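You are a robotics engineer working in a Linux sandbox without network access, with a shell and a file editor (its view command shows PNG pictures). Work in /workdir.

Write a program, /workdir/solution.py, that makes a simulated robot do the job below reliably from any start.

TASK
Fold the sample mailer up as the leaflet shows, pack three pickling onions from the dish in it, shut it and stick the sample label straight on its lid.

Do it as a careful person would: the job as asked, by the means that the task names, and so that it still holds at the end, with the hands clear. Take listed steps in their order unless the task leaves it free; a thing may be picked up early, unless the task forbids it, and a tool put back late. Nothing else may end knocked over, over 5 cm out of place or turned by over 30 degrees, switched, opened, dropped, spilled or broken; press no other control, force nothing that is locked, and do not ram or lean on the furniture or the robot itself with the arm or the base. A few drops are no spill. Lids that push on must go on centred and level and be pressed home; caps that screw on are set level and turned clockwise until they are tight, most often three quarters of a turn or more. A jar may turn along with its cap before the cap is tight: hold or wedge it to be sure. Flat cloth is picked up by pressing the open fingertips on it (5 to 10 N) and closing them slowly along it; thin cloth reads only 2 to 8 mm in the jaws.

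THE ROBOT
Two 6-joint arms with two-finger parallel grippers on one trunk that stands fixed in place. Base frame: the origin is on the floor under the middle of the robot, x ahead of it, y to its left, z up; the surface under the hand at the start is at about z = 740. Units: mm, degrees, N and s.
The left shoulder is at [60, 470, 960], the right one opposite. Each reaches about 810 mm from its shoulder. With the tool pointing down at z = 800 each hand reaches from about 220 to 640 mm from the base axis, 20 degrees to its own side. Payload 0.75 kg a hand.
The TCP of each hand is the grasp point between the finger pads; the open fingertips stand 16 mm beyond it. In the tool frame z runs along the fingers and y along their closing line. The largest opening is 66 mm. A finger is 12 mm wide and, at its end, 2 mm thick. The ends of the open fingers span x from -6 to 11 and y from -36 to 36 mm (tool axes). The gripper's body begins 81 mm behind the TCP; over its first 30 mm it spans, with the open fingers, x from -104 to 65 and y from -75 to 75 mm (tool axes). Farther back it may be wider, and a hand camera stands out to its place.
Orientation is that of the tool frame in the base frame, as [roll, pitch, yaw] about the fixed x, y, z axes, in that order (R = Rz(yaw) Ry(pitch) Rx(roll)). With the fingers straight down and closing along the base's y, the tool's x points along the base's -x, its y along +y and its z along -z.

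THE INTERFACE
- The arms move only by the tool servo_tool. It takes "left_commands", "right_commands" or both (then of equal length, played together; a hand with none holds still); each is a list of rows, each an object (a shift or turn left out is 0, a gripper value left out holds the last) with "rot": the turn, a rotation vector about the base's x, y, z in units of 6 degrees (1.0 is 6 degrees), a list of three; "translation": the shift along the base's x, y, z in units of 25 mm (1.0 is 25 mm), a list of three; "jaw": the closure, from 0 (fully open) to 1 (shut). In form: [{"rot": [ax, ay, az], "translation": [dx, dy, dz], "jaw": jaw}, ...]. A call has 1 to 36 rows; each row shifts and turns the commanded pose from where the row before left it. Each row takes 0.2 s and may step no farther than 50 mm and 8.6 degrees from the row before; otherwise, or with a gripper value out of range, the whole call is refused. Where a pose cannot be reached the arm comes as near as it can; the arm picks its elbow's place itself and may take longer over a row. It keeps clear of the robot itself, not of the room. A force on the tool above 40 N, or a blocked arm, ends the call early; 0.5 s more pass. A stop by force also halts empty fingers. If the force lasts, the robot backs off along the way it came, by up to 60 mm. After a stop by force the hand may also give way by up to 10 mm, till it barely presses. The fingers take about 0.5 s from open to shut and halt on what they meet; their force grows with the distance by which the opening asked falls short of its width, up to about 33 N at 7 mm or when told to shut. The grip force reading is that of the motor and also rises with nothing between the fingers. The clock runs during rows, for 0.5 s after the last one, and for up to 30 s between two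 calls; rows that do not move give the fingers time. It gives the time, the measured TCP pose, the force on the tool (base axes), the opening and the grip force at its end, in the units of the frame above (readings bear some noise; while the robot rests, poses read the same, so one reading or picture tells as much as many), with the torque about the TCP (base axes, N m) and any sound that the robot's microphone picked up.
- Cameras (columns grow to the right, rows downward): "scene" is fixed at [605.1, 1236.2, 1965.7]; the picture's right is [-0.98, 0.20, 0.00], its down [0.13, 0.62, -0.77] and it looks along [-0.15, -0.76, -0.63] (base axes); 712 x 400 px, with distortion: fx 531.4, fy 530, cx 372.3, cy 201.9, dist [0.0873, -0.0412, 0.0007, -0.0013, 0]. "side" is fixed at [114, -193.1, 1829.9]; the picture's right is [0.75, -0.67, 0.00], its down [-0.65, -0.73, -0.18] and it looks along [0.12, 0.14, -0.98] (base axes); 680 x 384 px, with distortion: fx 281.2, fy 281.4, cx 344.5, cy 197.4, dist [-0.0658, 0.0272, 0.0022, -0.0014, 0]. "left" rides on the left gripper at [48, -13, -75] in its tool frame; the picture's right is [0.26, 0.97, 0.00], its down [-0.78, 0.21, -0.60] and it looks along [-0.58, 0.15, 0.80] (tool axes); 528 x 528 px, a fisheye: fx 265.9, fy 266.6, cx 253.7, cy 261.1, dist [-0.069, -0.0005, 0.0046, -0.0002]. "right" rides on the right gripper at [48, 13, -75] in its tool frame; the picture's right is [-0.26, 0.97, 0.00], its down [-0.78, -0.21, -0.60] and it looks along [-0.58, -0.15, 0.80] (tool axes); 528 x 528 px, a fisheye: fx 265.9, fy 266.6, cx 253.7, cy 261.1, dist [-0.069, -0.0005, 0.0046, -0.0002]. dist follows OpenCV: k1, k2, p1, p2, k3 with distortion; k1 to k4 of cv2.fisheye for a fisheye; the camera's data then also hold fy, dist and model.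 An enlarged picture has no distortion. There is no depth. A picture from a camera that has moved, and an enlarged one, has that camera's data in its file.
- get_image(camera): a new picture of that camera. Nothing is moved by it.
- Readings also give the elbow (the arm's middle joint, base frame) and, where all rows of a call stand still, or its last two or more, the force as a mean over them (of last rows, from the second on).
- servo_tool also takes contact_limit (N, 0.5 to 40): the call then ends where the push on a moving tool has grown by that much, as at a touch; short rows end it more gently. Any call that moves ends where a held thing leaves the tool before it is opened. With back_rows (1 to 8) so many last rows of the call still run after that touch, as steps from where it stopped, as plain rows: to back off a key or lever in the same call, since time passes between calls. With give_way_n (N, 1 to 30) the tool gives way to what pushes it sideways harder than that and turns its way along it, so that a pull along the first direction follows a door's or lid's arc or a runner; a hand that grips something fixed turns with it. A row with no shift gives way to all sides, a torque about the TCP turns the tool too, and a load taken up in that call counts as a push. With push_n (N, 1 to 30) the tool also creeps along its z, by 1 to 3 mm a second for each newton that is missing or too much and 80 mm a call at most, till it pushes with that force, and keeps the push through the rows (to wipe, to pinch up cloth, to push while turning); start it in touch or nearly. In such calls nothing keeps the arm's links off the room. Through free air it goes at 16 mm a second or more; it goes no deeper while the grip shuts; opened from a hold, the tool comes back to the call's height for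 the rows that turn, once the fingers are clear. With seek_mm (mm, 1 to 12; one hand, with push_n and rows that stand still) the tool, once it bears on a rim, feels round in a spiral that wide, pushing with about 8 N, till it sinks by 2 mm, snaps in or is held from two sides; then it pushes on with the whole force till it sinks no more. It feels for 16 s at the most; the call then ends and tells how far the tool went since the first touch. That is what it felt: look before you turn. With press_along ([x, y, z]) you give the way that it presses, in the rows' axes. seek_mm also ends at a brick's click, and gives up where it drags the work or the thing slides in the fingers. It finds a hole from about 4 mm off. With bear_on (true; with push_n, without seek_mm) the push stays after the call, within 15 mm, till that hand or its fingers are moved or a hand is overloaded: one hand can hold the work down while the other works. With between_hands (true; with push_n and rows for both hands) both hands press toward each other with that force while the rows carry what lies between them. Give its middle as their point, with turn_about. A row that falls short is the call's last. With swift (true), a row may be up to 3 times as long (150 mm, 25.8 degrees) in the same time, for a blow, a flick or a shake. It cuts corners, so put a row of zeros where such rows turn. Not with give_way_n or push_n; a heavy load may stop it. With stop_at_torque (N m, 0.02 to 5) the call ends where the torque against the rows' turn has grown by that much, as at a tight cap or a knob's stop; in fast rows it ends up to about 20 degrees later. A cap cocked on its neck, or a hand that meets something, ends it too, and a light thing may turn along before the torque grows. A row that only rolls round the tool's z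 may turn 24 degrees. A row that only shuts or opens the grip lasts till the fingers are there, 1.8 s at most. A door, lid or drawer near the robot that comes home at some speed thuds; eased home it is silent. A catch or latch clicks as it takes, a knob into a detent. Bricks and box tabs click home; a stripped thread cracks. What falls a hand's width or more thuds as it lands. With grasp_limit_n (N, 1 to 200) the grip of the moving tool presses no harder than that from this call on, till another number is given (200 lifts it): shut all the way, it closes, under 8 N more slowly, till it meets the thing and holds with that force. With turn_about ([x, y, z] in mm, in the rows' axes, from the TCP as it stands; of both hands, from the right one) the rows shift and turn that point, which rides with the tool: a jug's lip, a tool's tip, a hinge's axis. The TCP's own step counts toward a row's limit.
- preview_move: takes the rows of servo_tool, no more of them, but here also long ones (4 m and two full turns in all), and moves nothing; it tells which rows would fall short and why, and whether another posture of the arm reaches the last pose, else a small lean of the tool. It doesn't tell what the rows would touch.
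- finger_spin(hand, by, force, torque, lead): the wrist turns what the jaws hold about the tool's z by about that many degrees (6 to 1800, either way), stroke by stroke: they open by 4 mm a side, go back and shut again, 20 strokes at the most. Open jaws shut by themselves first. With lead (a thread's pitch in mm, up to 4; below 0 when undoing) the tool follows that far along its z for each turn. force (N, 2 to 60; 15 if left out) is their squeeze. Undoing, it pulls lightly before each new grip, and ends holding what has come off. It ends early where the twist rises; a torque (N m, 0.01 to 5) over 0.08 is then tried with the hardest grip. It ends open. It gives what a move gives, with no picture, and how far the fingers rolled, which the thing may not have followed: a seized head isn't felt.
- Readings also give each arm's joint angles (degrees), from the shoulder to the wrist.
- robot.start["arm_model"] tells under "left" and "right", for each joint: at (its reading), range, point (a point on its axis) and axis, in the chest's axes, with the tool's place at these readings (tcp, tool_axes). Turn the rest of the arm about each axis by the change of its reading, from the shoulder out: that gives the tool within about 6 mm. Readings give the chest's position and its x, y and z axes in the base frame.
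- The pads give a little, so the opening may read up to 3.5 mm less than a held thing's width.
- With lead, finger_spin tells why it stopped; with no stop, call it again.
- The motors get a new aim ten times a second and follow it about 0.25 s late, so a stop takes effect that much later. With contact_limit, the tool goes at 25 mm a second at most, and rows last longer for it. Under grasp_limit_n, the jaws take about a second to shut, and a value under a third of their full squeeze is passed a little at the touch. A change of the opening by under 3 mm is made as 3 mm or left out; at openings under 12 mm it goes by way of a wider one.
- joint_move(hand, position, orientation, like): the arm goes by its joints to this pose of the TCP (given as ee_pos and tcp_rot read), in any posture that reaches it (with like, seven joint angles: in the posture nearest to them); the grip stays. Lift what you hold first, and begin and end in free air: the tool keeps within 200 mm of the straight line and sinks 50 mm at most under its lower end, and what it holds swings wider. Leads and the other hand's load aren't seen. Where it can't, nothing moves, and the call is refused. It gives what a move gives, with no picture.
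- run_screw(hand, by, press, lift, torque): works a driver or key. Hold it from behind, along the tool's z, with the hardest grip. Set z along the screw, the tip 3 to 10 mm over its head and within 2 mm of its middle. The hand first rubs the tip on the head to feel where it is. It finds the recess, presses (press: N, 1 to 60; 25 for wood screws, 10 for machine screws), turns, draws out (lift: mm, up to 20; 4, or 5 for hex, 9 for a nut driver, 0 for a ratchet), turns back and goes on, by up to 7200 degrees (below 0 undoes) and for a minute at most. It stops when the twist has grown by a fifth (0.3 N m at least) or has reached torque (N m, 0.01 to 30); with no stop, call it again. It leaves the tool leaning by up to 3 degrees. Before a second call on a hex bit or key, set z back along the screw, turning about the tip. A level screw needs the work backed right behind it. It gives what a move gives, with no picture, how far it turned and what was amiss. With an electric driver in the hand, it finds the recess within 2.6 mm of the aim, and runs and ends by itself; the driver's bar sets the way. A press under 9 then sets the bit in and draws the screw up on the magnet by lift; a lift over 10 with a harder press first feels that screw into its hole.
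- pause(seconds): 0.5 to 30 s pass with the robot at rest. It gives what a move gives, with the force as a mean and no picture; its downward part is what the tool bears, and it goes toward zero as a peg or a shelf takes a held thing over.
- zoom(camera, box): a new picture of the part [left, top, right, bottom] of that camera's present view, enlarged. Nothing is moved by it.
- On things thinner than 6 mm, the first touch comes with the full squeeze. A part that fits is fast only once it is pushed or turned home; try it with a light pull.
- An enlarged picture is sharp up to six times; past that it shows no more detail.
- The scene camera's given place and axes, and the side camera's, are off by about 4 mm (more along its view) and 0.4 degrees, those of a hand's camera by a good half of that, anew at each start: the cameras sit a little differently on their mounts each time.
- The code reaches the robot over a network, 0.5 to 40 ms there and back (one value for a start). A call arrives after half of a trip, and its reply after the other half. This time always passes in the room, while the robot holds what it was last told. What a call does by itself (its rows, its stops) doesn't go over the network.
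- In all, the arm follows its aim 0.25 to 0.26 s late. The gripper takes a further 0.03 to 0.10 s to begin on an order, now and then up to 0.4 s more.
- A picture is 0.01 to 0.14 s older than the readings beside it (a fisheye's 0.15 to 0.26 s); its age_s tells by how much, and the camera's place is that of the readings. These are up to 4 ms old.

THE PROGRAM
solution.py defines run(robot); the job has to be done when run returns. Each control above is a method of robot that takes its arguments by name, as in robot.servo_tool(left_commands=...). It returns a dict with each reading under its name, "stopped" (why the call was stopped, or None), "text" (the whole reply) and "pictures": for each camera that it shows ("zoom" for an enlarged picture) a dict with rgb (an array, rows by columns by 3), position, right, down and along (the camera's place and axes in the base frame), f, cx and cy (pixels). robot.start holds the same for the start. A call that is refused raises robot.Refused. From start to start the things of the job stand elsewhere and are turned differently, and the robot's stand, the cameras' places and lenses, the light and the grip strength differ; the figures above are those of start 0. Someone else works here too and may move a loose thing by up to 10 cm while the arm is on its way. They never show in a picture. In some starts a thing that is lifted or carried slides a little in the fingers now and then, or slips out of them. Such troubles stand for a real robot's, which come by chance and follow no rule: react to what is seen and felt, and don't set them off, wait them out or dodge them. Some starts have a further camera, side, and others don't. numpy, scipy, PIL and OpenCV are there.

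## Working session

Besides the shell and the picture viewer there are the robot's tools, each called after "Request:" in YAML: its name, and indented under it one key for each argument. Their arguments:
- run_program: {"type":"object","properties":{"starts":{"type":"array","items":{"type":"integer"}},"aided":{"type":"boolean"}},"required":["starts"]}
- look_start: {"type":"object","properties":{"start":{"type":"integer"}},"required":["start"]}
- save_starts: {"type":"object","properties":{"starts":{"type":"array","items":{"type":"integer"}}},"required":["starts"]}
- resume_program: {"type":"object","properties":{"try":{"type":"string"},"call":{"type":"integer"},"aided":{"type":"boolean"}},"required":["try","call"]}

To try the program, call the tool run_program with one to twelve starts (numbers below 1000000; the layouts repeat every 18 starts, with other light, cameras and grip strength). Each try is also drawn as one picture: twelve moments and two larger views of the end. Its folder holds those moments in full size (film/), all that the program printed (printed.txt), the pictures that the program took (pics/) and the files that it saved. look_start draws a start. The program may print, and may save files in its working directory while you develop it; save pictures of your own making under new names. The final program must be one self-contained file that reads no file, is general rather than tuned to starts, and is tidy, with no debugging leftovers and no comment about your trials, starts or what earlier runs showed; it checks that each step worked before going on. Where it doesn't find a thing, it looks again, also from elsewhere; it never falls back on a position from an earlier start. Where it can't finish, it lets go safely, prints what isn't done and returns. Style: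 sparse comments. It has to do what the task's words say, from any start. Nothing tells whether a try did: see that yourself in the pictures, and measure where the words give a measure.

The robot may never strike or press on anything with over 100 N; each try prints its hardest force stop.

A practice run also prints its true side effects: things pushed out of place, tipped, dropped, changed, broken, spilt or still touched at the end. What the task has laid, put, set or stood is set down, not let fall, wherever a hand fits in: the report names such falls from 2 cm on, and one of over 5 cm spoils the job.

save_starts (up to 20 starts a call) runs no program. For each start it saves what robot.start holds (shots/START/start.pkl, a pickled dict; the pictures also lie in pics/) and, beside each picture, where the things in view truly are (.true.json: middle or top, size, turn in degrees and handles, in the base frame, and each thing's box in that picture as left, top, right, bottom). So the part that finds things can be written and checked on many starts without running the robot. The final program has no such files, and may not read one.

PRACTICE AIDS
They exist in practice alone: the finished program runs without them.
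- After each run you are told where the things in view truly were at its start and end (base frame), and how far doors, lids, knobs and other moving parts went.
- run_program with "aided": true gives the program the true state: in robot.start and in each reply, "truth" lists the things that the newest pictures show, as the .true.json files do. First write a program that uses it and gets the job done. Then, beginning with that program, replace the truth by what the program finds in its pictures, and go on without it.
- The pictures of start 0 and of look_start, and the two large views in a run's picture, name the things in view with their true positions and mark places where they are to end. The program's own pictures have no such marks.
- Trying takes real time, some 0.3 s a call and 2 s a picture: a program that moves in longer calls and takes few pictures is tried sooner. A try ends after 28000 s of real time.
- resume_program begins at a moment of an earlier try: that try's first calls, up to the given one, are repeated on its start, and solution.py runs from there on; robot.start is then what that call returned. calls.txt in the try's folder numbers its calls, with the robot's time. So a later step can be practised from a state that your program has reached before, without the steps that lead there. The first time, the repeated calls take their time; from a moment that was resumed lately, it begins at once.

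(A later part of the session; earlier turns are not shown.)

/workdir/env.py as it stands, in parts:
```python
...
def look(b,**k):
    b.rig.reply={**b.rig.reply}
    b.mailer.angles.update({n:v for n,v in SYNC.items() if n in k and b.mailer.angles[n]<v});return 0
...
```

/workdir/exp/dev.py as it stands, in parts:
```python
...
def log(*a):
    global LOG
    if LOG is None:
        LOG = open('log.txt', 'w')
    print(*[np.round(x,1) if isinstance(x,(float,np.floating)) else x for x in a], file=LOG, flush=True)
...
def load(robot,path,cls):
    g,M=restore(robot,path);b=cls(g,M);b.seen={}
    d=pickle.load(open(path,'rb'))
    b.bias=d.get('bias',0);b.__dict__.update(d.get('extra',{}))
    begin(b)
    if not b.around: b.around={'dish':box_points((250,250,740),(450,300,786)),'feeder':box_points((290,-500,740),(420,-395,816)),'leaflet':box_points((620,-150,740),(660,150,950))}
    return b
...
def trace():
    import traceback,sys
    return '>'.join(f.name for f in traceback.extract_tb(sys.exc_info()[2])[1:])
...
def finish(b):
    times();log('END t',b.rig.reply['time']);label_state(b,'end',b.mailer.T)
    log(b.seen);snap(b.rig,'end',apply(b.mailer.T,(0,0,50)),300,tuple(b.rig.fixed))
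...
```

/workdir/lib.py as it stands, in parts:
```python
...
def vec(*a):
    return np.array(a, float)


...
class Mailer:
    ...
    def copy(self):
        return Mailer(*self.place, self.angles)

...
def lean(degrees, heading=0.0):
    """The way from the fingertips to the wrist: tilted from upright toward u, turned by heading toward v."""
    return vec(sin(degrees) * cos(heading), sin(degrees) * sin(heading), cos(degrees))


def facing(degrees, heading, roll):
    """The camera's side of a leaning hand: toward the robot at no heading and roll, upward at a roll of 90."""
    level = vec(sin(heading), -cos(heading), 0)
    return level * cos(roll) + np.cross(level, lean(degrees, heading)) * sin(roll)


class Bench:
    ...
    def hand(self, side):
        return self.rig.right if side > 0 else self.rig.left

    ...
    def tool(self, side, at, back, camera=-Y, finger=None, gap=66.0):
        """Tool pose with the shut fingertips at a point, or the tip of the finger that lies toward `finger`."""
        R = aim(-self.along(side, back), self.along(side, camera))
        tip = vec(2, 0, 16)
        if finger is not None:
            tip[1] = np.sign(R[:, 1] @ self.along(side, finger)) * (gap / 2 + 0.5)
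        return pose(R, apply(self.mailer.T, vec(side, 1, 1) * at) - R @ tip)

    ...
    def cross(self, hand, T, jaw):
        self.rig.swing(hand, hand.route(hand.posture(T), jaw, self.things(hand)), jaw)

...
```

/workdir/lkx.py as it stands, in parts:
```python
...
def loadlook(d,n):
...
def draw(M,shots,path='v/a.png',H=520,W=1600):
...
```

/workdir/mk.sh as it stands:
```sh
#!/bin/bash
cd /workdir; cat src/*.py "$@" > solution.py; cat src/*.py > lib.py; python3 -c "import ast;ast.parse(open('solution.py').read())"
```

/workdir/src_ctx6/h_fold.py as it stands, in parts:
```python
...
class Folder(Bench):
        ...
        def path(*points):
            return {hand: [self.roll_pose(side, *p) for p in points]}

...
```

```bash
cd /workdir && cat src/e_arm.py | sed -n 1,223p; cat env.py | head -70
```

```text
JOINTS = (0, 1, 3, 4, 5, 6)
STIFFNESS = vec(1.3, 4.0, 4.5, 0.7, 2.6, 0.15)  # N m a degree


class FixedCamera:
    """A room camera's error of place and aim."""

    def __init__(self):
        self.errors, self.white = np.zeros(6), None
        self.spread = np.diag(np.repeat([5.0, 0.4], 3) ** 2)

    def state(self):
        return None

    def camera(self, given, state):
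        T = shifted(given, self.errors)
        return T, T[:3, 3], np.eye(6)


class Hand:
    """One arm: its readings, its last command, and the model of where it truly is."""

    def __init__(self, name, start):
        self.name, self.side = name, 1 if name == "left" else -1
        model = start["arm_model"][name]
        chest = vec(*start["chest position"])
        self.at = np.array(model["at"])[list(JOINTS)]
        self.range = np.array(model["range"])[list(JOINTS)]
        self.points = np.array(model["point"])[list(JOINTS)] + chest
        self.axes = np.array([unit(model["axis"][j]) for j in JOINTS])
        axes = Rotation.from_matrix(np.array(model["tool_axes"]).T).as_matrix()
        self.home = pose(axes, model["tcp"] + chest)
        self.update(start)
        self.jaw = 0.0
        # A joint rests short of its command: by its play in the way it last went, and by its sag.
        self.lag = vec(0.18, 0.7, 0.4, 0.16, 0.18, 0.12, 0.66, 0.53, 0.38, 0.38, 0.2, 0.7, 0.4)
        self.lag_spread = np.diag(np.r_[np.zeros(6), 0.03 + 0.12 * self.lag] ** 2)
        self.restart()
        # Joint offsets, then the shift and turn of the camera on its mount.
        self.errors, self.white = np.zeros(12), None
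        self.spread = np.diag(vec(0.6, 0.8, 0.8, 2.5, 2.5, 3.5, 2.5, 2.5, 2.5, 0.25, 0.25, 0.25) ** 2)
        self.local = np.zeros(6)

    def update(self, reply):
        n = self.name
        R = Rotation.from_euler("xyz", reply[n + "_tcp_rot"], degrees=True).as_matrix()
        self.read = pose(R, reply[n + "_ee_pos"])
        self.q = np.array(reply[n + "_joint angles"], float)[list(JOINTS)]
        self.force = vec(*reply[n + "_ft_force"])
        self.width = reply[n + "_gripper_width"]

    def restart(self):
        """At the start and after a stop, the command is the one that keeps the arm where it is."""
        self.goal, self.bend, self.lean, self.push = self.q.copy(), np.zeros(6), np.zeros(6), np.zeros(3)
        self.command = self.chain(self.q + self.lag_terms(self.q) @ self.lag)[0]
        self.lag_spread[:6, :6] += np.diag([2, 2, 3, 0.8, 0.5, 0.2]) ** 2

    def step(self, q, jaw, push):
        """The servo row that brings the arm to these joint angles, pushing with that force."""
        bend = self.deflection(q, push)
        self.lean = np.clip(self.lean + (q + bend - self.goal - self.bend) / 0.15, -1, 1)
        self.goal, self.bend, self.jaw, self.push = q, bend, jaw, push
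        d = difference(self.chain(q + bend + self.lag_terms(q) @ self.lag)[0], self.command)
        d /= max(1, np.linalg.norm(d[:3]) / 49, np.linalg.norm(d[3:]) / 8.5)
        self.command = shifted(self.command, d)
        return {"translation": (d[:3] / 25).tolist(), "rot": (d[3:] / 6).tolist(), "jaw": float(jaw)}

    def lag_terms(self, q):
        T, axes, points = self.chain(q)
        weight = T[:3, 3] - 120 * T[:3, 2]
        levers = ((1, (weight - points[1]) / 400), (2, (weight - points[2]) / 300),
                  (1, (points[2] - points[1]) / 300), (3, T[:3, 2]), (4, T[:3, 2]))
        A = np.hstack([np.diag(self.lean), np.zeros((6, 7))])
        for k, (j, lever) in enumerate(levers):
            A[j, 6 + k] = axes[j] @ np.cross(lever, Z)
        for j in (1, 2):
            A[j, 10 + j] = self.lean[j] * (abs(A[j, 5 + j]) - 1)
        return A

    def learn_lag(self, drift):
        """Refines the lag, and where the command really lies, from a hand at rest in free air."""
        J, P = self.jacobian(self.q)[1], self.lag_spread
        P[:3, :3] += np.eye(3) * drift ** 2
        H = np.hstack([-np.eye(6), J @ self.lag_terms(self.q)])
        H[3:, 3:6] = -self.read[:3, :3]
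        noise = J @ np.diag((0.25 + self.lag[:6] * (1 - np.abs(self.lean))) ** 2) @ J.T + 0.01 * np.eye(6)
        gain = P @ H.T @ np.linalg.inv(H @ P @ H.T + noise)
        step = gain @ (difference(self.command, self.read) - H[:, 6:] @ self.lag)
        self.lag_spread = P - gain @ H @ P
        self.lag = self.lag + step[6:]
        self.command = shifted(self.command, np.r_[step[:3], self.read[:3, :3] @ step[3:6]])

    def chain(self, q):
        """Tool pose, and each joint's axis and point, at these joint angles."""
        T, axes, points = np.eye(4), [], []
        turns = Rotation.from_rotvec(self.axes * np.radians(q - self.at)[:, None]).as_matrix()
        for R, a, p in zip(turns, self.axes, self.points):
            axes.append(T[:3, :3] @ a)
            points.append(apply(T, p))
            T = T @ pose(R, p - R @ p)
        return T @ self.home, np.array(axes), np.array(points)

    def jacobian(self, q):
        T, axes, points = self.chain(q)
        return T, np.vstack([np.radians(np.cross(axes, T[:3, 3] - points)).T, axes.T])

    def state(self):
        return self.q.copy(), self.read.copy()

    def corrected(self, q, read):
        return self.chain(q + self.errors[:6])[0] @ inv(self.chain(q)[0]) @ read

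    def camera(self, given, state):
        """True camera pose, the TCP, and how both change with each calibration error."""
        tool = self.corrected(*state)
        T = tool @ shifted(np.eye(4), self.errors[6:]) @ inv(state[1]) @ given
        J = self.jacobian(state[0] + self.errors[:6])[1]
        return T, tool[:3, 3], np.hstack([J, np.kron(np.eye(2), tool[:3, :3])])

    @property
    def T(self):
        """Where the tool truly is."""
        return shifted(self.corrected(self.q, self.read), self.local)

    @property
    def aimed(self):
        """Where the tool is meant to be."""
        return shifted(self.chain(self.goal + self.errors[:6])[0], self.local)

    def deflection(self, q, force):
        return np.degrees(self.jacobian(q)[1][:3].T @ force) / 1000 / STIFFNESS

    def solve(self, target, q, offset=0.0):
        """Joint angles near q that give this pose, and by how much they miss it."""
        scale = vec(1, 1, 1, 3, 3, 3)
        for _ in range(30):
            T, J = self.jacobian(q)
            e = difference(target, T) * scale
            if np.abs(e).max() < 0.05:
                break
            J = J * scale[:, None]
            step = np.linalg.solve(J.T @ J + 0.01 * np.eye(6), J.T @ e)
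            q = np.clip(q + step / max(1, np.abs(step).max() / 15), *(self.range.T + [[3], [-3]] + offset))
        return q, np.abs(e).max()

    def posture(self, target):
        """Joint angles for a pose, with the elbow up and the wrist bent down."""
        for roll in (0, 110, -110):
            q, miss = self.solve(shifted(target, -self.local), vec(40, 20, 80, 0, 70, roll), self.errors[:6])
            if miss < 1.5 and q[4] > 0:
                return q - self.errors[:6]
        raise OutOfReach(f"the {self.name} hand can't reach {np.round(target[:3, 3])}")

    def rows_between(self, a, b):
        poses = [self.chain(q)[0] for q in np.linspace(a, b, 7)]
        d = np.array([difference(A, B) for A, B in zip(poses, poses[1:])]) * 6
        return int(max(*np.linalg.norm(d[:, :3], axis=1) / 32, *np.linalg.norm(d[:, 3:], axis=1) / 7.5)) + 1

    def route(self, end, jaw, things):
        """Postures by way of which the gripper gets to `end` well clear of these points."""
        def room(q):
            return clearance(self.chain(q + self.errors[:6])[0], min(jaw, self.jaw), things)

        nodes = [self.goal, end]
        stops = [self.posture(pose(aim(-Z, -X), vec(1, self.side, 1) * at))[:3]
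                 for at in ((330, 260, 900), (290, 150, 900), (330, 330, 980), (300, 60, 960), (420, 300, 900))]
        for q in nodes[:2]:
            T = self.chain(q)[0]
            aside = [self.solve(shifted(T, d), q) for d in (45 * Z, 100 * Z, -60 * T[:3, 2], 70 * self.side * Y)]
            nodes += [p for p, miss in aside if miss < 1.5] + [np.r_[stop, q[3:]] for stop in stops]
        need = [min(25, room(q) - 2) for q in nodes[:2]] + [25] * len(nodes)
        cost = np.array([[3 + np.abs((a - b) * (1, 1, 1, 0.5, 0.5, 0.5)).max() for b in nodes] for a in nodes])
        checked = set()
        while True:
            towards, path = dijkstra(cost, indices=1, return_predecessors=True)[1], [0]
            while path[-1] != 1:
                path.append(towards[path[-1]])
            legs = {(min(leg), max(leg)) for leg in zip(path, path[1:])} - checked
            if not legs:
                return [nodes[k] for k in path[1:]]
            for i, j in legs:
                least = min(room(q) for q in np.linspace(nodes[i], nodes[j], 2 * self.rows_between(nodes[i], nodes[j]) + 1))
                cost[i, j] = cost[j, i] = cost[i, j] + 3 * max(0, min(need[i], need[j]) - least) ** 2 + 1e4 * (least <= 0)
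            checked |= legs


def hull(jaw):
    """The gripper as boxes in its tool frame: rail, camera, motor, wrist and three parts of the fingers."""
    half = 33 * (1 - jaw)
    return np.array([[(-25, -77, -112), (25, 77, -82)], [(40, -25, -100), (65, 25, -75)],
                     [(-104, -27, -150), (-30, 27, -105)], [(-35, -35, -235), (35, 35, -112)],
                     [(-27, -half - 38, -82), (31, half + 38, -45)], [(-20, -half - 25, -45), (24, half + 25, -15)],
                     [(-12, -half - 13, -15), (16, half + 13, 16)]], float)


def box_points(low, high, step=22):
    axes = [np.linspace(a, b, int((b - a) / step) + 2) for a, b in zip(low, high)]
    grid = np.stack(np.meshgrid(*axes), -1).reshape(-1, 3)
    return grid[np.any((grid == low) | (grid == high), 1)]


def clearance(T, jaw, points):
    """How near a gripper at this pose comes to the points or the table."""
    boxes = hull(jaw)
    q = apply(inv(T), points[np.linalg.norm(points - apply(T, -100 * Z), axis=1) < 200])[:, None]
    gaps = np.linalg.norm(np.maximum(np.maximum(boxes[:, 0] - q, q - boxes[:, 1]), 0), axis=2)
    return min(gaps.min(initial=50), T[2, 3] + (boxes * T[2, :3]).min(1).sum(1).min() - TABLE)


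def difference(A, B):
    return np.r_[A[:3, 3] - B[:3, 3], rotvec(A[:3, :3] @ B[:3, :3].T)]


def shifted(T, d):
    d = np.asarray(d, float)
    R = T[:3, :3] if len(d) == 3 else from_rotvec(d[3:]) @ T[:3, :3]
    return pose(R, T[:3, 3] + d[:3])


def between(A, B, t):
    return shifted(A, difference(B, A) * t)

"""kinematic dry run of the stages from scratch: python3 env.py stage x,y,yaw ... (LIM=n prints clearances)"""
import sys,os,pickle,traceback,numpy as np,clr
import solution as S
from solution import *
START=pickle.load(open('/workdir/shots/7/start.pkl','rb'))
class Rob:
    start=START
    def get_image(self,**k): return {'truth':[]}
PTS=[];NOTE={};B=[];LAST={};LIM=float(os.environ.get('LIM',-99));ENV=os.environ.get('ENV')
SYNC=dict(back=45,tuck=78,wingR=12,outerL=30,outerR=30,innerL=30,innerR=30,tilt=17)
def play(self,rows,**o):
    b=B[0];b.rig.clicks=2*(traceback.extract_stack()[-3].name=='tuck_in' and 'grasp_limit_n' in o and o['grasp_limit_n']==200) or b.rig.clicks;n=len(next(iter(rows.values())));M=b.mailer;worst={}
    def note(k,d): worst[k]=min(worst.get(k,999),d)
    for h,p in rows.items():
        Q=np.array([h.goal]+[r[0] for r in p])
        NOTE['q6']=min(NOTE.get('q6',99),np.abs(Q[:,4]).min())
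    if LIM>-99: C=clr.cloud([M.angles]);C=(apply(M.T,C[0]),C[1])
    for k in sorted(set(list(range(0,n,2))+[n-1])):
        for h,p in rows.items(): h.goal,h.jaw,h.push=p[k];h.q=h.goal.copy();h.read=h.chain(h.q)[0];h.width=max(66*(1-h.jaw),9)
        for h in self.hands:
            A=apply(h.T,clr.body(h.width)[3]);c=h.name[0]+':'
            note(c+'platform',np.maximum(A[:,0]-178,np.maximum(A[:,2]-850,805-A[:,2])).min());NOTE['plat']=min(NOTE.get('plat',99),worst[c+'platform'])
            if ENV: PTS.append(apply(inv(M.T),A[A[:,2]<TABLE+90]))
            if LIM>-99:
                d,part,i=clr.dist(h.T,h.width,C[0],0,4)
                if part: note(c+part+'-'+C[1][i],d-1.5)
                note(c+'table',apply(h.T,clr.body(h.width)[4])[:,2].min()-743)
        if LIM>-99: note('hands',clr.dist(self.left.T,self.left.width,A[::2])[0]-15)
    bad=[f'{k} {d:.0f}' for k,d in worst.items() if d<min(LIM,LAST.get(k,99)-2)];LAST.clear();LAST.update(worst)
    if bad:
        st=[f for f in traceback.extract_stack() if f.filename.endswith('solution.py')]
        print('  !','>'.join(f.name for f in st[1:] if f.name not in('fly','move','swing','travel')),', '.join(bad))
def look(b,**k):
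    b.rig.reply={**b.rig.reply}
    b.mailer.angles.update({n:v for n,v in SYNC.items() if n in k and b.mailer.angles[n]<v});return 0
S.Bench.look=look;S.Rig.play=play;S.Rig.wait=lambda *a:None;S.Hand.learn_lag=lambda *a:None;S.Bench.bring=lambda *a:None
S.Bench.lane=lambda b,s:(b.mailer.place,0);S.Rig.shot=lambda *a:None;S.Packer.onions=lambda *a:([],[]);S.fit_label=lambda s,p,*a,**k:(p,1)
S.Bench.touch=lambda self,goals,force,gap=6:(self.rig.move({h:[(T,None,-force*Z)] for h,T in goals.items()}),[0]*len(goals))[1]
for n in('log','snap','rep','where','keep','label_state','mark'): setattr(S,n,lambda *a,**k:None)
def bench(place,angles):
    g=Rig(Rob());b=Job(g,Mailer(*place,angles));B[:]=[b]
    for s in(1,-1):
        h=b.hand(s);h.goal=h.q=h.posture(b.tool(s,vec(250,-25,130),Z));h.read=h.chain(h.q)[0]
    b.park(1,-1)
    if angles.get('outerL',0)>80: b.clicked.add(-1)
    if angles.get('outerR',0)>80: b.clicked.add(1)
    b.rolled={s for s in(1,-1) if angles.get('inner'+suffix(s),0)>70}
    PTS.clear();NOTE.clear();LAST.clear();return b
W=dict(back=85,front=85,wingR=12);E_=dict(W,frontearL=84,frontearR=84,backearL=84,backearR=84)
SL=dict(E_,outerL=90,topL=81,innerL=99);TR=dict(SL,outerR=90,topR=81,innerR=99);FL=dict(TR,wingL=90,wingR=90,tuck=80);SH=dict(FL,lid=90,back=90,tuck=90)
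def s_put(b):
    Hand.width=property(lambda s:40,lambda s,v:0)
    try:
        for p in((-46,20),(46,20),(0,-8),(0,20),(-46,-18),(46,-18)): print(p) if LIM>-99 else 0;b.put(-1,*p)
        b.count(3)
    finally: del Hand.width
def s_lid(b):
    Hand.width=property(lambda s:7,lambda s,v:0)
    try: b.fold_flaps()
    finally: del Hand.width
def s_lay(b): b.lay_label();b.park(1,-1,height=120);b.label_on_lid();b.smooth_label(17,0)
STAGES=dict(carryF=(lambda b:(b.carry(-1,b.mailer.place),b.let_go(-1),b.park(-1),b.carry(1,b.mailer.place),b.let_go(1)),FL),back=(Job.raise_back,{}),front=(Job.raise_front,dict(back=62,wingR=12)),front2=(Job.raise_front,dict(back=62,wingR=12,front=78)),square=(Job.square_back,dict(W,back=58)),
 earsL=(lambda b:b.ears(-1),W),earsR=(lambda b:b.ears(1),dict(W,frontearL=84,backearL=84)),sideL=(lambda b:b.side_wall(-1),dict(E_,front=70,back=78)),sideR=(lambda b:b.side_wall(1),SL),
 curlL=(lambda b:b.side_wall(-1),dict(E_,front=88,back=88,outerL=51,topL=30,innerL=75)),curlR=(lambda b:b.side_wall(1),dict(SL,front=88,back=88,outerR=51,topR=30,innerR=75)),put=(s_put,TR),lid=(s_lid,TR),lid2=(s_lid,dict(TR,tuck=78,wingL=92,wingR=20)),shut=(Job.lower_lid,FL),lay=(s_lay,SH))
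def trial(name,place):
    f,a=STAGES[name];b=bench(place,a)
    try: f(b);b.withdraw()
    except Failed as e:
        tb=[t.name for t in traceback.extract_tb(sys.exc_info()[2])][1:];tb=[t for t in tb if t!='<lambda>']
        return 'X'+tb[1][:9]+('L' if 'left' in str(e) else 'R')
```

```bash
cd /workdir && ./pts.sh 123_start123 && ./pts.sh 123_start117 && cat > exp/e40.py <<'E'
_run=run
def run(robot):
    if robot.start['time']<1: return _run(robot)
    import glob
    t=robot.start['time']
    for p in glob.glob('/workdir/runs/1[12-9]*/s*.pkl'):
        log0=open(os.path.dirname(p)+'/log.txt').read()
        if 'saved %s t %s\n'%(os.path.basename(p)[:-4],round(t,1)) in log0 and np.abs(pickle.load(open(p,'rb'))['src']['left']['read'][:3,3]-robot.start['left_ee_pos']).max()<1: break
    else: raise Exception('no pkl for %s'%t)
    job=load(robot,p,Job);log(p)
    try: experiment(job)
    except Failed as e: log('GAVE UP',e,trace())
    finish(job)
def experiment(job):
    M0=job.mailer.copy()
    for tilt,roll,at in ((45,90,(215,0,140)),(45,60,(215,25,140)),(35,90,(200,0,145)),(55,90,(200,0,145)),(28,0,(235,45,145))):
        for side in (1,-1):
            try:
                h=job.hand(side);job.cross(h,job.tool(side,vec(*at),lean(tilt),facing(tilt,0,roll)),h.jaw);log(tilt,roll,h.q)
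            except Failed as e: log(e)
        job.mailer=M0.copy()
        job.look(front=(60,95),back=(60,95),frontearL=(0,100),backearL=(0,100),frontearR=(-40,100),backearR=(-40,100))
E
./mk.sh exp/dev.py exp/e40.py; awk '/earsL/{f=1} f' runs/123_start123/log.txt | grep -v "touch\|^saved" | cut -c1-200 | head -30; grep -n "" runs/123_start123/calls.txt | sed -n 1,3p; cat pts.sh
```

```text
s1:raise_back@48 s2:raise_front@185 s3:square_back@291 s4:earsL@330 s5:earsL@376 s6:earsL@410 
s1:raise_back@44 s2:raise_front@170 s3:square_back@274 s4:earsL@333 s5:earsL@405 s6:earsR@436 s7:side_wallL@509 s8:side_wallL@663 s9:side_wallL@752 s10:side_wallL@798 
== 4 earsL
bring earsL [380.  -32.2 -90. ] [ 8.  37.8  4. ]
look21 confirm [379 -10 -90] err [-0.9 -4.4 -0.4] sup 490 front=88/80
frontearL frontearL164 f76 b86 at [382, -4, -90] l:lump-wingL 10
look22 ear [381  -8 -90] err [-1.4 -4.  -0.4] sup 446 front=77/76~1 frontearL=89/89~4
backearL backearL159 f76 b78 at [382, -4, -90] l:cam-frontearL 7
look23 ear [381  -9 -90] err [-0.6 -4.5 -0.4] sup 469 back=78/78~0 backearL=85/86~2
look24 attempt [378 -10 -91] err [-1.9 -4.3 -0.5] sup 721 front=91/nan~5 back=78/nan~0 backearL=84/nan~3 frontearL=-1/89~2
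== 5 earsL
bring earsL [380.  -32.2 -90. ] [ 8.  37.8  4. ]
look25 confirm [379 -10 -90] err [-1.4 -4.2 -0.4] sup 539 front=91/76 frontearL=-1/89
frontearL frontearL167 f74 b78 at [382, -3, -90] 
look26 ear [381  -7 -91] err [-0.8 -3.9 -0.6] sup 433 front=87/74~7 frontearL=-0/95~2
look27 attempt [379 -10 -91] err [-1.  -4.8  0.2] sup 736 front=93/nan~7 back=78/nan~0 backearL=85/nan~3 frontearL=-1/95~2
== 6 earsL
bring earsL [380.  -32.2 -90. ] [ 8.  37.8  4. ]
look28 confirm [379 -10 -91] err [-0.8 -5.   0.4] sup 534 front=93/74 frontearL=-1/95
frontearL frontearL163 f74 b78 at [381, -5, -91] 
look29 ear [379  -9 -91] err [-1.6 -4.   0.3] sup 453 front=91/74~7 frontearL=-0/96~1
look30 attempt [377 -11 -91] err [-0.8 -4.   0. ] sup 680 front=80/nan~4 back=78/nan~0 backearL=86/nan~3 frontearL=-1/96~3
GAVE UP it did not hold fold>attempt
look31 withdraw [377 -11 -91] err [-1.  -4.4  0.1] sup 725 frontearL=-1/96
TIMES 604 cpu 45 {'servo_tool': (297, 412), 'get_image': (84, 74), 'zoom': (66, 44), 'pause': (6, 10)}
END t 518.4
  label end [-1.7 -2.4 -2.1] 16.0 [(array([418.4, -51.7,  75. ]), 38, 0, [814.0, 816.0])] 
{'at': (378.0, -7.0, 741.0, -91.0, 0), 'tilt': 0, 'innerL': 0.1, 'frontearL': 95.6, 'topL': -0.0, 'outerL': 0.0, 'innerR': -0.0, 'wingR': -1.6, 'backearR': -19.1, 'topR': 0.8, 'outerR': 0.0, 'front': 
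1:1 3.0 s servo_tool
2:2 3.0 s get_image
3:3 3.0 s get_image
#!/bin/bash
# pts.sh run-dir: resume points
d=$(ls -d /workdir/runs/$1* | head -1); grep -B1 -h '^saved' $d/log.txt | grep -v '^--' | paste - - | while read a n name b s c t; do echo -n "$s:$name@$(grep " $t s " $d/calls.txt | tail -1 | awk '{print $1}') "; done; echo
```

Request:
resume_program:
  try: "123_start123"
  call: 376
  aided: true

```text
start 123: the program ran to its end; ended at 465 s after 36 calls; force stops 0; side effects: none; picture: runs/124_start123/film.png
truly, at the start (base frame, mm): sample mailer middle [329.0, 24.0, 741.0], turned -114.0 degrees; pickling onion middle [259.0, 331.0, 764.0], turned -97.0 degrees; sample mailer inside top [332.0, 22.0, 743.0], turned -114.0 degrees; pickling onion middle [333.0, 317.0, 765.0], turned -97.0 degrees; pickling onion middle [409.0, 313.0, 763.0], turned -97.0 degrees; sample label middle [319.0, -429.0, 815.0], turned -53.0 degrees; dish middle [334.0, 322.0, 749.0], turned -97.0 degrees; sample mailer right outer wall middle [275.0, -95.0, 741.0], turned to -0.0 degrees (shut 90.0, open 0.0); sample mailer right wall top middle [260.0, -128.0, 741.0], turned to 0.0 degrees (shut 90.0, open 0.0); sample mailer right front ear middle [199.0, -49.0, 741.0], turned to -0.0 degrees (shut 90.0, open 0.0); sample mailer right back ear middle [359.0, -121.0, 741.0], turned to 0.0 degrees (shut 90.0, open 0.0); sample mailer right inner wall middle [246.0, -160.0, 741.0], turned to 0.0 degrees (shut 90.0, open 0.0); sample mailer left inner wall middle [412.0, 208.0, 741.0], turned to 0.0 degrees (shut 90.0, open 0.0); sample mailer front wall middle [248.0, 61.0, 741.0], turned to 0.0 degrees (shut 90.0, open 0.0); sample mailer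 back wall middle [410.0, -13.0, 741.0], turned to -0.0 degrees (shut 90.0, open 0.0); sample mailer left wall top middle [397.0, 176.0, 741.0], turned to 0.0 degrees (shut 90.0, open 0.0)
truly, at the end (base frame, mm): sample mailer middle [380.0, -6.0, 742.0], turned -90.0 degrees; pickling onion middle [259.0, 331.0, 764.0], turned -97.0 degrees; sample mailer inside top [384.0, -6.0, 743.0], turned -90.0 degrees; pickling onion middle [333.0, 317.0, 765.0], turned -97.0 degrees; pickling onion middle [409.0, 313.0, 763.0], turned -97.0 degrees; sample label middle [319.0, -429.0, 815.0], turned -53.0 degrees; sample mailer left lid wing middle [460.0, 105.0, 859.0], turned to 0.1 degrees (shut 90.0, open 0.0); sample mailer right lid wing middle [460.0, -117.0, 859.0], turned to -1.7 degrees (shut 90.0, open 0.0); sample mailer left inner wall middle [381.0, 196.0, 742.0], turned to 0.2 degrees (shut 90.0, open 0.0); sample mailer right inner wall middle [378.0, -208.0, 742.0], turned to -0.0 degrees (shut 90.0, open 0.0); sample mailer left wall top middle [381.0, 161.0, 741.0], turned to -0.0 degrees (shut 90.0, open 0.0); sample mailer right back ear middle [450.0, -125.0, 770.0], turned to -19.1 degrees (shut 90.0, open 0.0); sample mailer right wall top middle [379.0, -173.0, 742.0], turned to 0.9 degrees (shut 90.0, open 0.0); sample mailer left back ear middle [418.0, 91.0, 777.0], turned to 86.0 degrees (shut 90.0, open 0.0); sample mailer left outer wall middle [381.0, 125.0, 741.0], turned to -0.0 degrees (shut 90.0, open 0.0); dish middle [334.0, 322.0, 749.0], turned -97.0 degrees
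truly, parts that move: sample mailer right outer wall turns from 90 (shut) to 0 (open) degrees: -0 at the start, -0.1 to 1.1 on the way, 0 at the end; sample mailer right wall top turns from 90 (shut) to 0 (open) degrees: 0 at the start, 0 to 1.1 on the way, 0.9 at the end; sample mailer right front ear turns from 90 (shut) to 0 (open) degrees: -0 at the start, -44.1 to 21.4 on the way, -19.9 at the end; sample mailer right back ear turns from 90 (shut) to 0 (open) degrees: 0 at the start, -41.2 to 0.1 on the way, -19.1 at the end; sample mailer right inner wall turns from 90 (shut) to 0 (open) degrees: 0 at the start, 0 to 0 on the way, -0 at the end; sample mailer left inner wall turns from 90 (shut) to 0 (open) degrees: 0 at the start, 0 to 0.9 on the way, 0.2 at the end; sample mailer front wall turns from 90 (shut) to 0 (open) degrees: 0 at the start, 0 to 152.6 on the way, 76.2 at the end; sample mailer back wall turns from 90 (shut) to 0 (open) degrees: -0 at the start, -0 to 102.9 on the way, 78.5 at the end
```

```bash
cd /workdir && cat runs/124_start123/log.txt | cut -c1-250; cat > lk2.py <<'E'
import sys
from lkx import *
d=sys.argv[1];cams=sys.argv[2].split(',');S_=[]
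for n in sys.argv[3:]:
    M,t,shots=loadlook(d,n)
    for s in shots:
        if s.src in cams: s.M=M;S_.append(s)
ims=[]
for s in S_:
    draw(s.M,[s],'v/t.png',H=400);ims.append(cv2.imread('v/t.png'))
k=len(cams);W=max(i.shape[1] for i in ims);ims=[np.pad(i,((0,0),(0,W-i.shape[1]),(0,0))) for i in ims]
cv2.imwrite('v/a.png',np.vstack([np.hstack(ims[j::k]) for j in range(k)]))
E
python3 lk2.py runs/124_start123 left,right 1 2 3 4 5
```

```text
/workdir/runs/123_start123/s5.pkl
45 90 [ 15.1  10.4 124.1  65.7  49.7  62.2]
45 90 [ 19.8  12.7 121.4  58.9  49.8  64. ]
look1 experiment [379 -11 -90] err [-1.5 -5.2 -0.5] sup 788 front=74/nan~1 back=78/nan~0 backearR=-21/-19~2 frontearR=-19/-20~2 backearL=84/86~3 frontearL=89/89~3
45 60 [ 13.9  14.3 118.2  64.1  51.7  34.1]
45 60 [ 18.6  16.7 115.   56.7  51.9  36.4]
look2 experiment [379 -11 -91] err [-1.4 -4.8 -0.6] sup 835 front=74/nan~1 back=78/nan~0 backearR=-20/-19~1 frontearR=-19/nan~2 backearL=86/86~3 frontearL=89/nan~2
35 90 [ 22.1   8.9 119.1  50.7  46.1  81.9]
35 90 [ 26.4  11.6 115.6  42.8  47.   84.3]
look3 experiment [378 -11 -90] err [-1.7 -4.9 -0.5] sup 699 front=74/nan~1 back=78/nan~0 backearR=-21/-19~2 frontearR=-19/-20~2 backearL=84/86~3 frontearL=89/89~2
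55 90 [ 13.7  13.6 125.   78.4  54.6  50.5]
55 90 [ 18.7  15.9 122.4  72.3  54.1  51.8]
look4 experiment [379 -11 -90] err [-1.4 -5.3 -0.5] sup 771 front=74/nan~1 back=78/nan~0 backearR=-20/-19~2 frontearR=-19/nan~2 backearL=86/86~3 frontearL=89/89~2
28 0 [ 17.6  13.5 108.2  37.5  52.8  -0.3]
28 0 [ 22.2  16.3 105.4  29.9  53.6   2.1]
look5 experiment [379 -11 -91] err [-1.3 -4.8 -0.6] sup 854 front=76/nan~1 back=78/nan~0 backearR=-20/-19~1 frontearR=-22/nan~2 backearL=85/86~3 frontearL=89/nan~2
TIMES 45 cpu 19 {'servo_tool': (10, 16), 'zoom': (10, 5), 'get_image': (10, 6)}
END t 460.8
  label end [0.3 0.7 3.8] 0.0 [(array([418.8, -55.4,  75. ]), 38, 0, [814.0, 816.0])] 
{'at': (380.0, -6.0, 742.0, -90.0, 0), 'tilt': 0, 'wingR': -1.7, 'wingL': 0.1, 'innerL': 0.2, 'innerR': -0.0, 'topL': -0.0, 'topR': 0.9, 'outerL': -0.0, 'frontearL': 89.1, 'backearL': 86.0, 'frontearR': -19.9, 'backearR': -19.1, 'outerR': 0.0}
```

View /workdir/v/a.png

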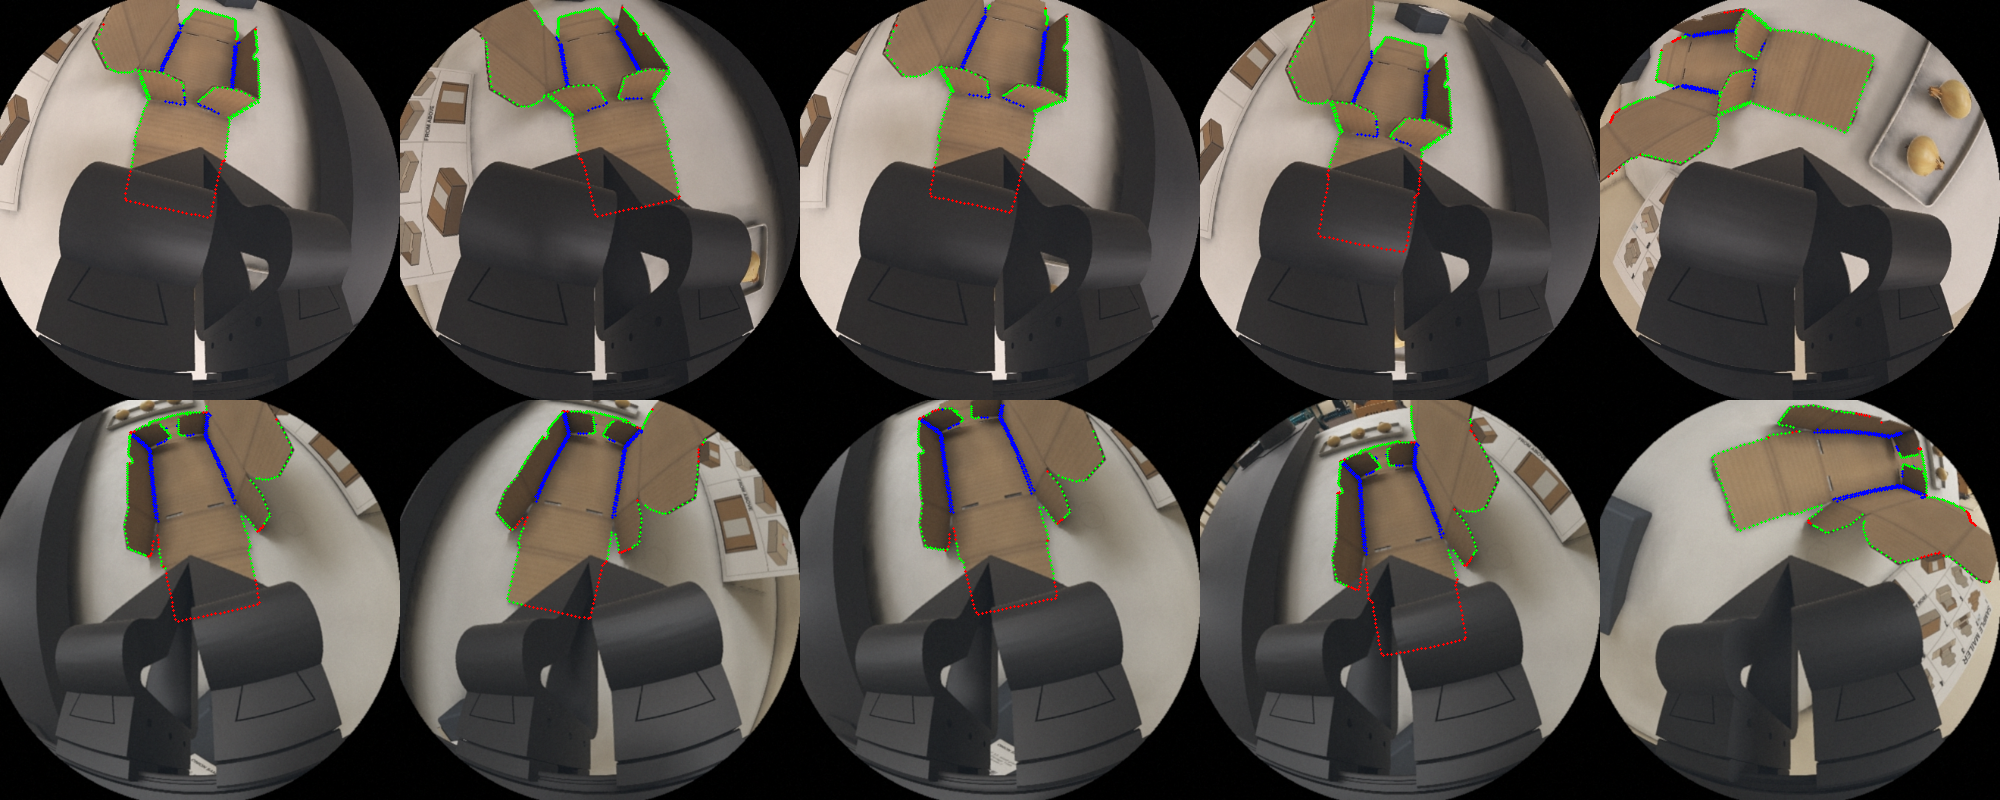

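```bash
cd /workdir && awk '/lower_lid/{f=1} f' runs/123_start125/log.txt | grep -v "touch\|^saved" | cut -c1-210 | head -70; cat src/j_label.py
```

```text
== 13 lower_lid
bring shut [380. -34. -90.] [ 8. 10.  4.]
look60 confirm [ 366   23 -129] err [ 3.3 -1.8 -0.1] sup 389 topR=80/91 topL=85/92 innerL=102/87 wingL=111/93
STOP stopped in row 1 (left hand): the held thing left the tool; the comman
STOP stopped in row 1 (left hand): the held thing left the tool; the comman
look61 bring [389 -36 -91] err [ 5.7 -0.5  0.2] sup 383 topR=80/91 innerR=76/88 topL=85/92 innerL=101/87 wingL=111/93
bring shut [380. -34. -90.] [ 8. 10.  4.]
look62 confirm [389 -36 -91] err [ 5.6 -0.8  0.1] sup 315 topR=79/91 topL=85/92 innerL=101/87 wingL=111/93
STOP stopped in row 2 (left hand): the held thing left the tool; the comman
STOP stopped in row 2 (left hand): the held thing left the tool; the comman
look63 bring [390 -31 -89] err [ 4.5 -0.5 -0.2] sup 396 topR=79/91 innerR=75/88 topL=85/92 innerL=101/88 wingL=111/93
bring shut [380. -34. -90.] [ 8. 10.  4.]
look64 confirm [392 -32 -89] err [ 5.5 -0.7 -0.2] sup 319 topR=79/91 topL=85/92 innerL=101/88 wingL=111/93
look65 bring [392 -32 -89] err [ 6.3 -0.8 -0.1] sup 394 topR=78/91 innerR=75/88 topL=85/92 innerL=102/88 wingL=110/93
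bring shut [380. -34. -90.] [ 8. 10.  4.]
look66 confirm [392 -32 -89] err [ 5.8 -1.3 -0.2] sup 320 topR=78/91 topL=85/92 innerL=101/88 wingL=110/93
STOP stopped in row 2 (left hand): the held thing left the tool; the comman
look67 bring [390 -34 -90] err [ 5.7 -0.3  0.3] sup 389 topR=78/91 innerR=75/88 topL=85/92 innerL=102/88 wingL=110/92
bring shut [380. -34. -90.] [ 8. 10.  4.]
look68 confirm [387 -34 -90] err [3.2 0.  0.4] sup 298 topR=78/91 topL=85/92 innerL=102/88 wingL=110/92
down l-0 t115 b90 f90 w92 w103 at [384, -34, -90] 
arc 0 [-2.  -1.9  0.5] l4 t115 b89 f90 w92 w103 at [390, -33, -89] 
arc 15 [1.  2.8 3.8] l13 t115 b91 f90 w92 w103 at [389, -35, -90] 
arc 30 [1.7 5.2 8.1] l25 t113 b91 f90 w92 w103 at [389, -35, -90] 
arc 45 [0.3 2.8 7.6] l40 t113 b91 f90 w92 w103 at [389, -35, -90] 
arc 56 [-2.2 -1.   2.6] l55 t111 b91 f90 w92 w103 at [390, -34, -90] 
arc 66 [-2.5 -0.9  2.9] l64 t105 b91 f89 w92 w103 at [391, -34, -90] 
arc 68 [-0.5  3.   5.8] l64 t105 b91 f89 w92 w103 at [390, -35, -90] 
arc 72 [-0.8  4.2  6.4] l67 t104 b91 f89 w92 w103 at [390, -35, -90] 
arc 82 [-0.3  3.4  3.2] l80 t98 b91 f89 w92 w94 at [389, -36, -90] 
arc 91 [-0.3  3.6  2.7] l89 t91 b91 f89 w92 w92 at [389, -36, -90] 
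arc 95 [-0.8  4.5  4.8] l91 t88 b91 f89 w92 w92 at [389, -35, -90] 
look69 attempt [394 -35 -90] err [ 4.6  0.4 -0.5] sup 490 lid=84/nan~1 topR=78/91 innerR=75/89 wingR=104/92 topL=84/92 innerL=102/88
== 14 lower_lid
bring shut [380. -34. -90.] [ 8. 10.  4.]
look70 confirm [392 -36 -91] err [ 3.3 -0.7 -0.5] sup 172 lid=84/91 topR=78/91 innerR=75/89 wingR=104/92 topL=84/92 innerL=102/88 wingL=110/92
look71 bring [380 -33 -90] err [ 5.3 -0.2  0. ] sup 621 topR=77/91 innerR=75/89 wingR=104/92 topL=84/92 innerL=101/88 wingL=110/92
bring shut [380. -34. -90.] [ 8. 10.  4.]
look72 confirm [380 -34 -90] err [ 5.3 -1.2  0.1] sup 499 lid=86/91 topR=77/91 innerR=75/89 wingR=104/92 topL=85/92
down l91 t88 b91 f89 w92 w92 at [375, -33, -90] r:platform -15
arc 83 [ -2.  -59.9  98.5] l91 t88 b91 f89 w92 w92 at [375, -33, -90] r:platform -16
TROUBLE the lid is blocked lower_lid>shut
look73 withdraw [379 -35 -90] err [ 4.1 -1.6 -0.1] sup 580 lid=88/91~1 topR=77/91 topL=85/92 innerL=102/88 wingL=110/92
look74 attempt [380 -35 -90] err [ 4.8 -2.2 -0.1] sup 581 lid=86/91~1 topR=77/91 topL=86/92 innerL=102/88 wingL=110/92
== 15 place_label
bring shut [380. -34. -90.] [ 8. 10.  4.]
label [ 314.3 -378.3  -33.6] 0.8
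label [ 314.  -378.8  -33.7] 0.8
  label curl [-5.3 -1.7  1.8] 65.5 [(array([-2.4, -1.8,  0. ]), -90, 0, [814.0, 816.0])] 
  label off [-6.  -2.3  1.7] 0.0 [(array([-2.4, -1.8,  0. ]), -90, 0, [814.0, 816.0])] 
look75 lay_label [380 -36 -90] err [ 4.5 -2.5 -0. ] sup 317 topR=77/91 innerR=75/89 wingR=104/92 topL=86/92 innerL=102/88 wingL=110/92
  label lay [ 1.7 -4.8 -7.4] 0.0 [(array([343.5, -68.4,  75. ]), -34, 0, [814.0, 816.0])] 
  label pulled [ 2.4 -5.5 -6.2] 19.8 [(array([343.5, -68.4,  75. ]), -34, 0, [814.0, 816.0])] 
look76 place_label [380 -35 -90] err [ 4.7 -1.7 -0.1] sup 582 topR=77/91 innerR=75/89 wingR=104/92 topL=86/92 innerL=102/88 wingL=110/92
on lid [33.4 -9.6  2.8] 0.1
look77 attempt [380 -35 -90] err [ 4.7 -1.7 -0. ] sup 598 lid=85/92 topR=77/91 innerR=75/89 wingR=104/92 topL=85/92 innerL=102/88 wingL=110/92
== 16 place_label
bring shut [380. -34. -90.] [ 8. 10.  4.]
label [ 314.3 -378.3  -33.6] 0.8
label [ 314.3 -378.5  -33.5] 0.8
  label curl [-3.6  0.5  1.9] 65.9 [(array([-2.5, -2.2,  0. ]), -90, 0, [814.0, 816.0])] 
  label off [-3.9 -2.   0.6] 0.0 [(array([-2.5, -2.2,  0. ]), -90, 0, [814.0, 816.0])] 
look78 lay_label [380 -34 -90] err [ 5.  -1.2 -0. ] sup 372 topR=77/91 innerR=75/89 wingR=104/92 topL=85/92 innerL=102/88 wingL=110/92
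  label lay [ 0.7 -0.3 -1.9] 0.0 [(array([344.8, -69. ,  75. ]), -34, 0, [814.0, 816.0])] 
  label pulled [ 2.1 -0.7 -1.6] 20.2 [(array([344.8, -69. ,  75. ]), -34, 0, [814.0, 816.0])] 
look79 place_label [380 -34 -90] err [ 5.  -0.7 -0.1] sup 583 topR=77/91 innerR=75/89 wingR=104/92 topL=85/92 innerL=102/88 wingL=110/92
on lid [35.3 -9.6  2.8] 0.1
look80 attempt [380 -33 -90] err [ 5.4 -0.3 -0. ] sup 605 lid=84/92 topR=76/91 innerR=75/89 wingR=104/92 topL=85/92 innerL=102/88 wingL=111/92
== 17 place_label
bring shut [380. -34. -90.] [ 8. 10.  4.]


LID_TOP = 67.5


class Labeller(Packer):
    """The label: its free end is curled up between upright fingers, then it is laid on the lid."""

    def find_label(self):
        """Where the label lies on its feeder."""
        rig, hand = self.rig, self.hand(1)
        for at in ((340, -385, 940), (400, -330, 980), (300, -440, 960)):
            self.go(1, pose(aim(-Z, -X), at), 0)
            shot = rig.shot(hand.name)
            place, clear = max((fit_label([shot], guess) for guess in spot_labels(shot)), key=lambda found: found[1])
            log("label", place, round(clear, 2))
            if clear > 0.45:
                self.around["feeder"] = apply(label_frame(place, TABLE), box_points((-22, -60, 0), (99, 60, 76), 10))
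                return place
        raise Failed("there is no label on the feeder")

    def take_label(self):
        rig, hand = self.rig, self.hand(1)
        place = self.find_label()
        self.go(1, label_frame(place) @ pose(aim(-Z, -Y), (10, 45, 60)), 0)
        place, clear = fit_label([rig.shot(hand.name)], place, reach=6)
        log("label", place, round(clear, 2))
        if clear < 0.35:
            raise Moved("the label has been moved")
        L = label_frame(place)

        def at(along, up, gap=66.0, tilt=8):
            """The tip of the finger on the robot's side, measured from the label's free end."""
            R = aim(-lean(-tilt), -Y)
            return L @ pose(R, vec(along - 45, 0, up) - R @ (2, -np.sign(R[0, 1]) * gap / 2, 16)), 1 - gap / 66

        self.go(1, *at(-5, 20), 100)
        self.land({hand: at(-5, -9.2)[0]}, 3)
        rig.move({hand: [(*at(-4, -8), np.zeros(3))] * 2}, speed=3)
        rig.move({hand: [at(1, -6), at(5, -2), at(11, 4), at(17, 9)]}, speed=2)
        label_state(self, 'curl', L)
        rig.move({hand: [at(17, 9, gap) for gap in (58, 50, 42, 34, 26, 18, 10, 0, 0, 0)]}, speed=4, grasp_limit_n=200)
        rig.move({hand: [at(40, 35, 0), at(85, 85, 0), at(95, 110, 0)]}, speed=4.5)
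        label_state(self, 'off', L)

    def lay_label(self, free=63):
        rig, hand, holder = self.rig, self.hand(1), self.hand(-1)

        def at(v, w, slope=50, gap=0):
            """The lower fingertip, measured from where the label's far end is to lie."""
            return self.tool(1, vec(17, 44 + v, LID_TOP + w), lean(90 - slope, -90), X, -Y, gap), 1 - gap / 66

        for _ in range(3):
            self.go(1, *at(-free * cos(50), free * sin(50) + 20), 170)
            if self.look() < 6:
                break
        rig.fly({hand: [at(-free * cos(50), free * sin(50) + 4)]}, within=1)
        rig.move({hand: [at(-(free - 1.5) * cos(a), (free - 1.5) * sin(a)) for a in (46, 46, 35, 22, 8, 8)]}, speed=3)
        label_state(self, 'lay', self.mailer.T)
        T = self.tool(-1, vec(-12, 24, LID_TOP), lean(52, 15), facing(52, 15, 90))
        self.go(-1, shifted(T, 22 * Z), 1, 120)
        self.touch({holder: T}, 6)
        rig.move({hand: [at(1.5 - free, 7, 50, gap) for gap in (7, 14, 20, 20)]})
        rig.move({hand: [at(-20 - free, 8, 50, 20), at(-38 - free, 8, 52, 20)]}, speed=3)
        label_state(self, 'pulled', self.mailer.T)
        self.lift_off(1, -1)

    def label_on_lid(self):
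        """The label's place on the lid (u, v and its turn from straight), if it is there."""
        rig, T = self.rig, self.mailer.T
        self.go(1, self.tool(1, vec(45, 0, 140), lean(10), -X), 1, 140)
        place, clear = fit_label([rig.shot("right")], vec(*apply(T, (17, 0, 0))[:2], self.mailer.place[2] + 90), TABLE + LID_TOP, 20)
        found = vec(*apply(inv(T), (*place[:2], TABLE))[:2], place[2] - self.mailer.place[2] - 90)
        log("on lid", found, round(clear, 2))
        return found if clear > 0.25 else None

    def smooth_label(self, u, v):
        """Wipes the label down, along its middle and its sides, while the other hand holds the lid."""
        rig, hand = self.rig, self.hand(1)

        def at(across, along):
            return self.tool(1, vec(u + across, v + along, LID_TOP), lean(25, -20), facing(25, -20, 0))

        T = self.tool(-1, vec(66, 0, LID_TOP), lean(34))
        self.travel({hand: (shifted(at(0, 40), 20 * Z), 1), self.hand(-1): (shifted(T, 20 * Z), 1)}, 120)
        self.confirm()
        self.touch({self.hand(-1): T}, 9)
        height = self.touch({hand: at(0, 40)}, 4)[0]
        stops = np.array([(0, 40), (0, 36), (0, -42), (18, -40), (18, 40), (-18, 40), (-18, -44)])
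        for a, b in zip(stops, stops[1:]):
            self.work({hand: [(shifted(at(*b), height * Z), 1, self.along(1, vec(*2 * unit(b - a), -4)))]}, speed=5)
        label_state(self, 'wiped', self.mailer.T)
        self.lift_off(1, -1)
```

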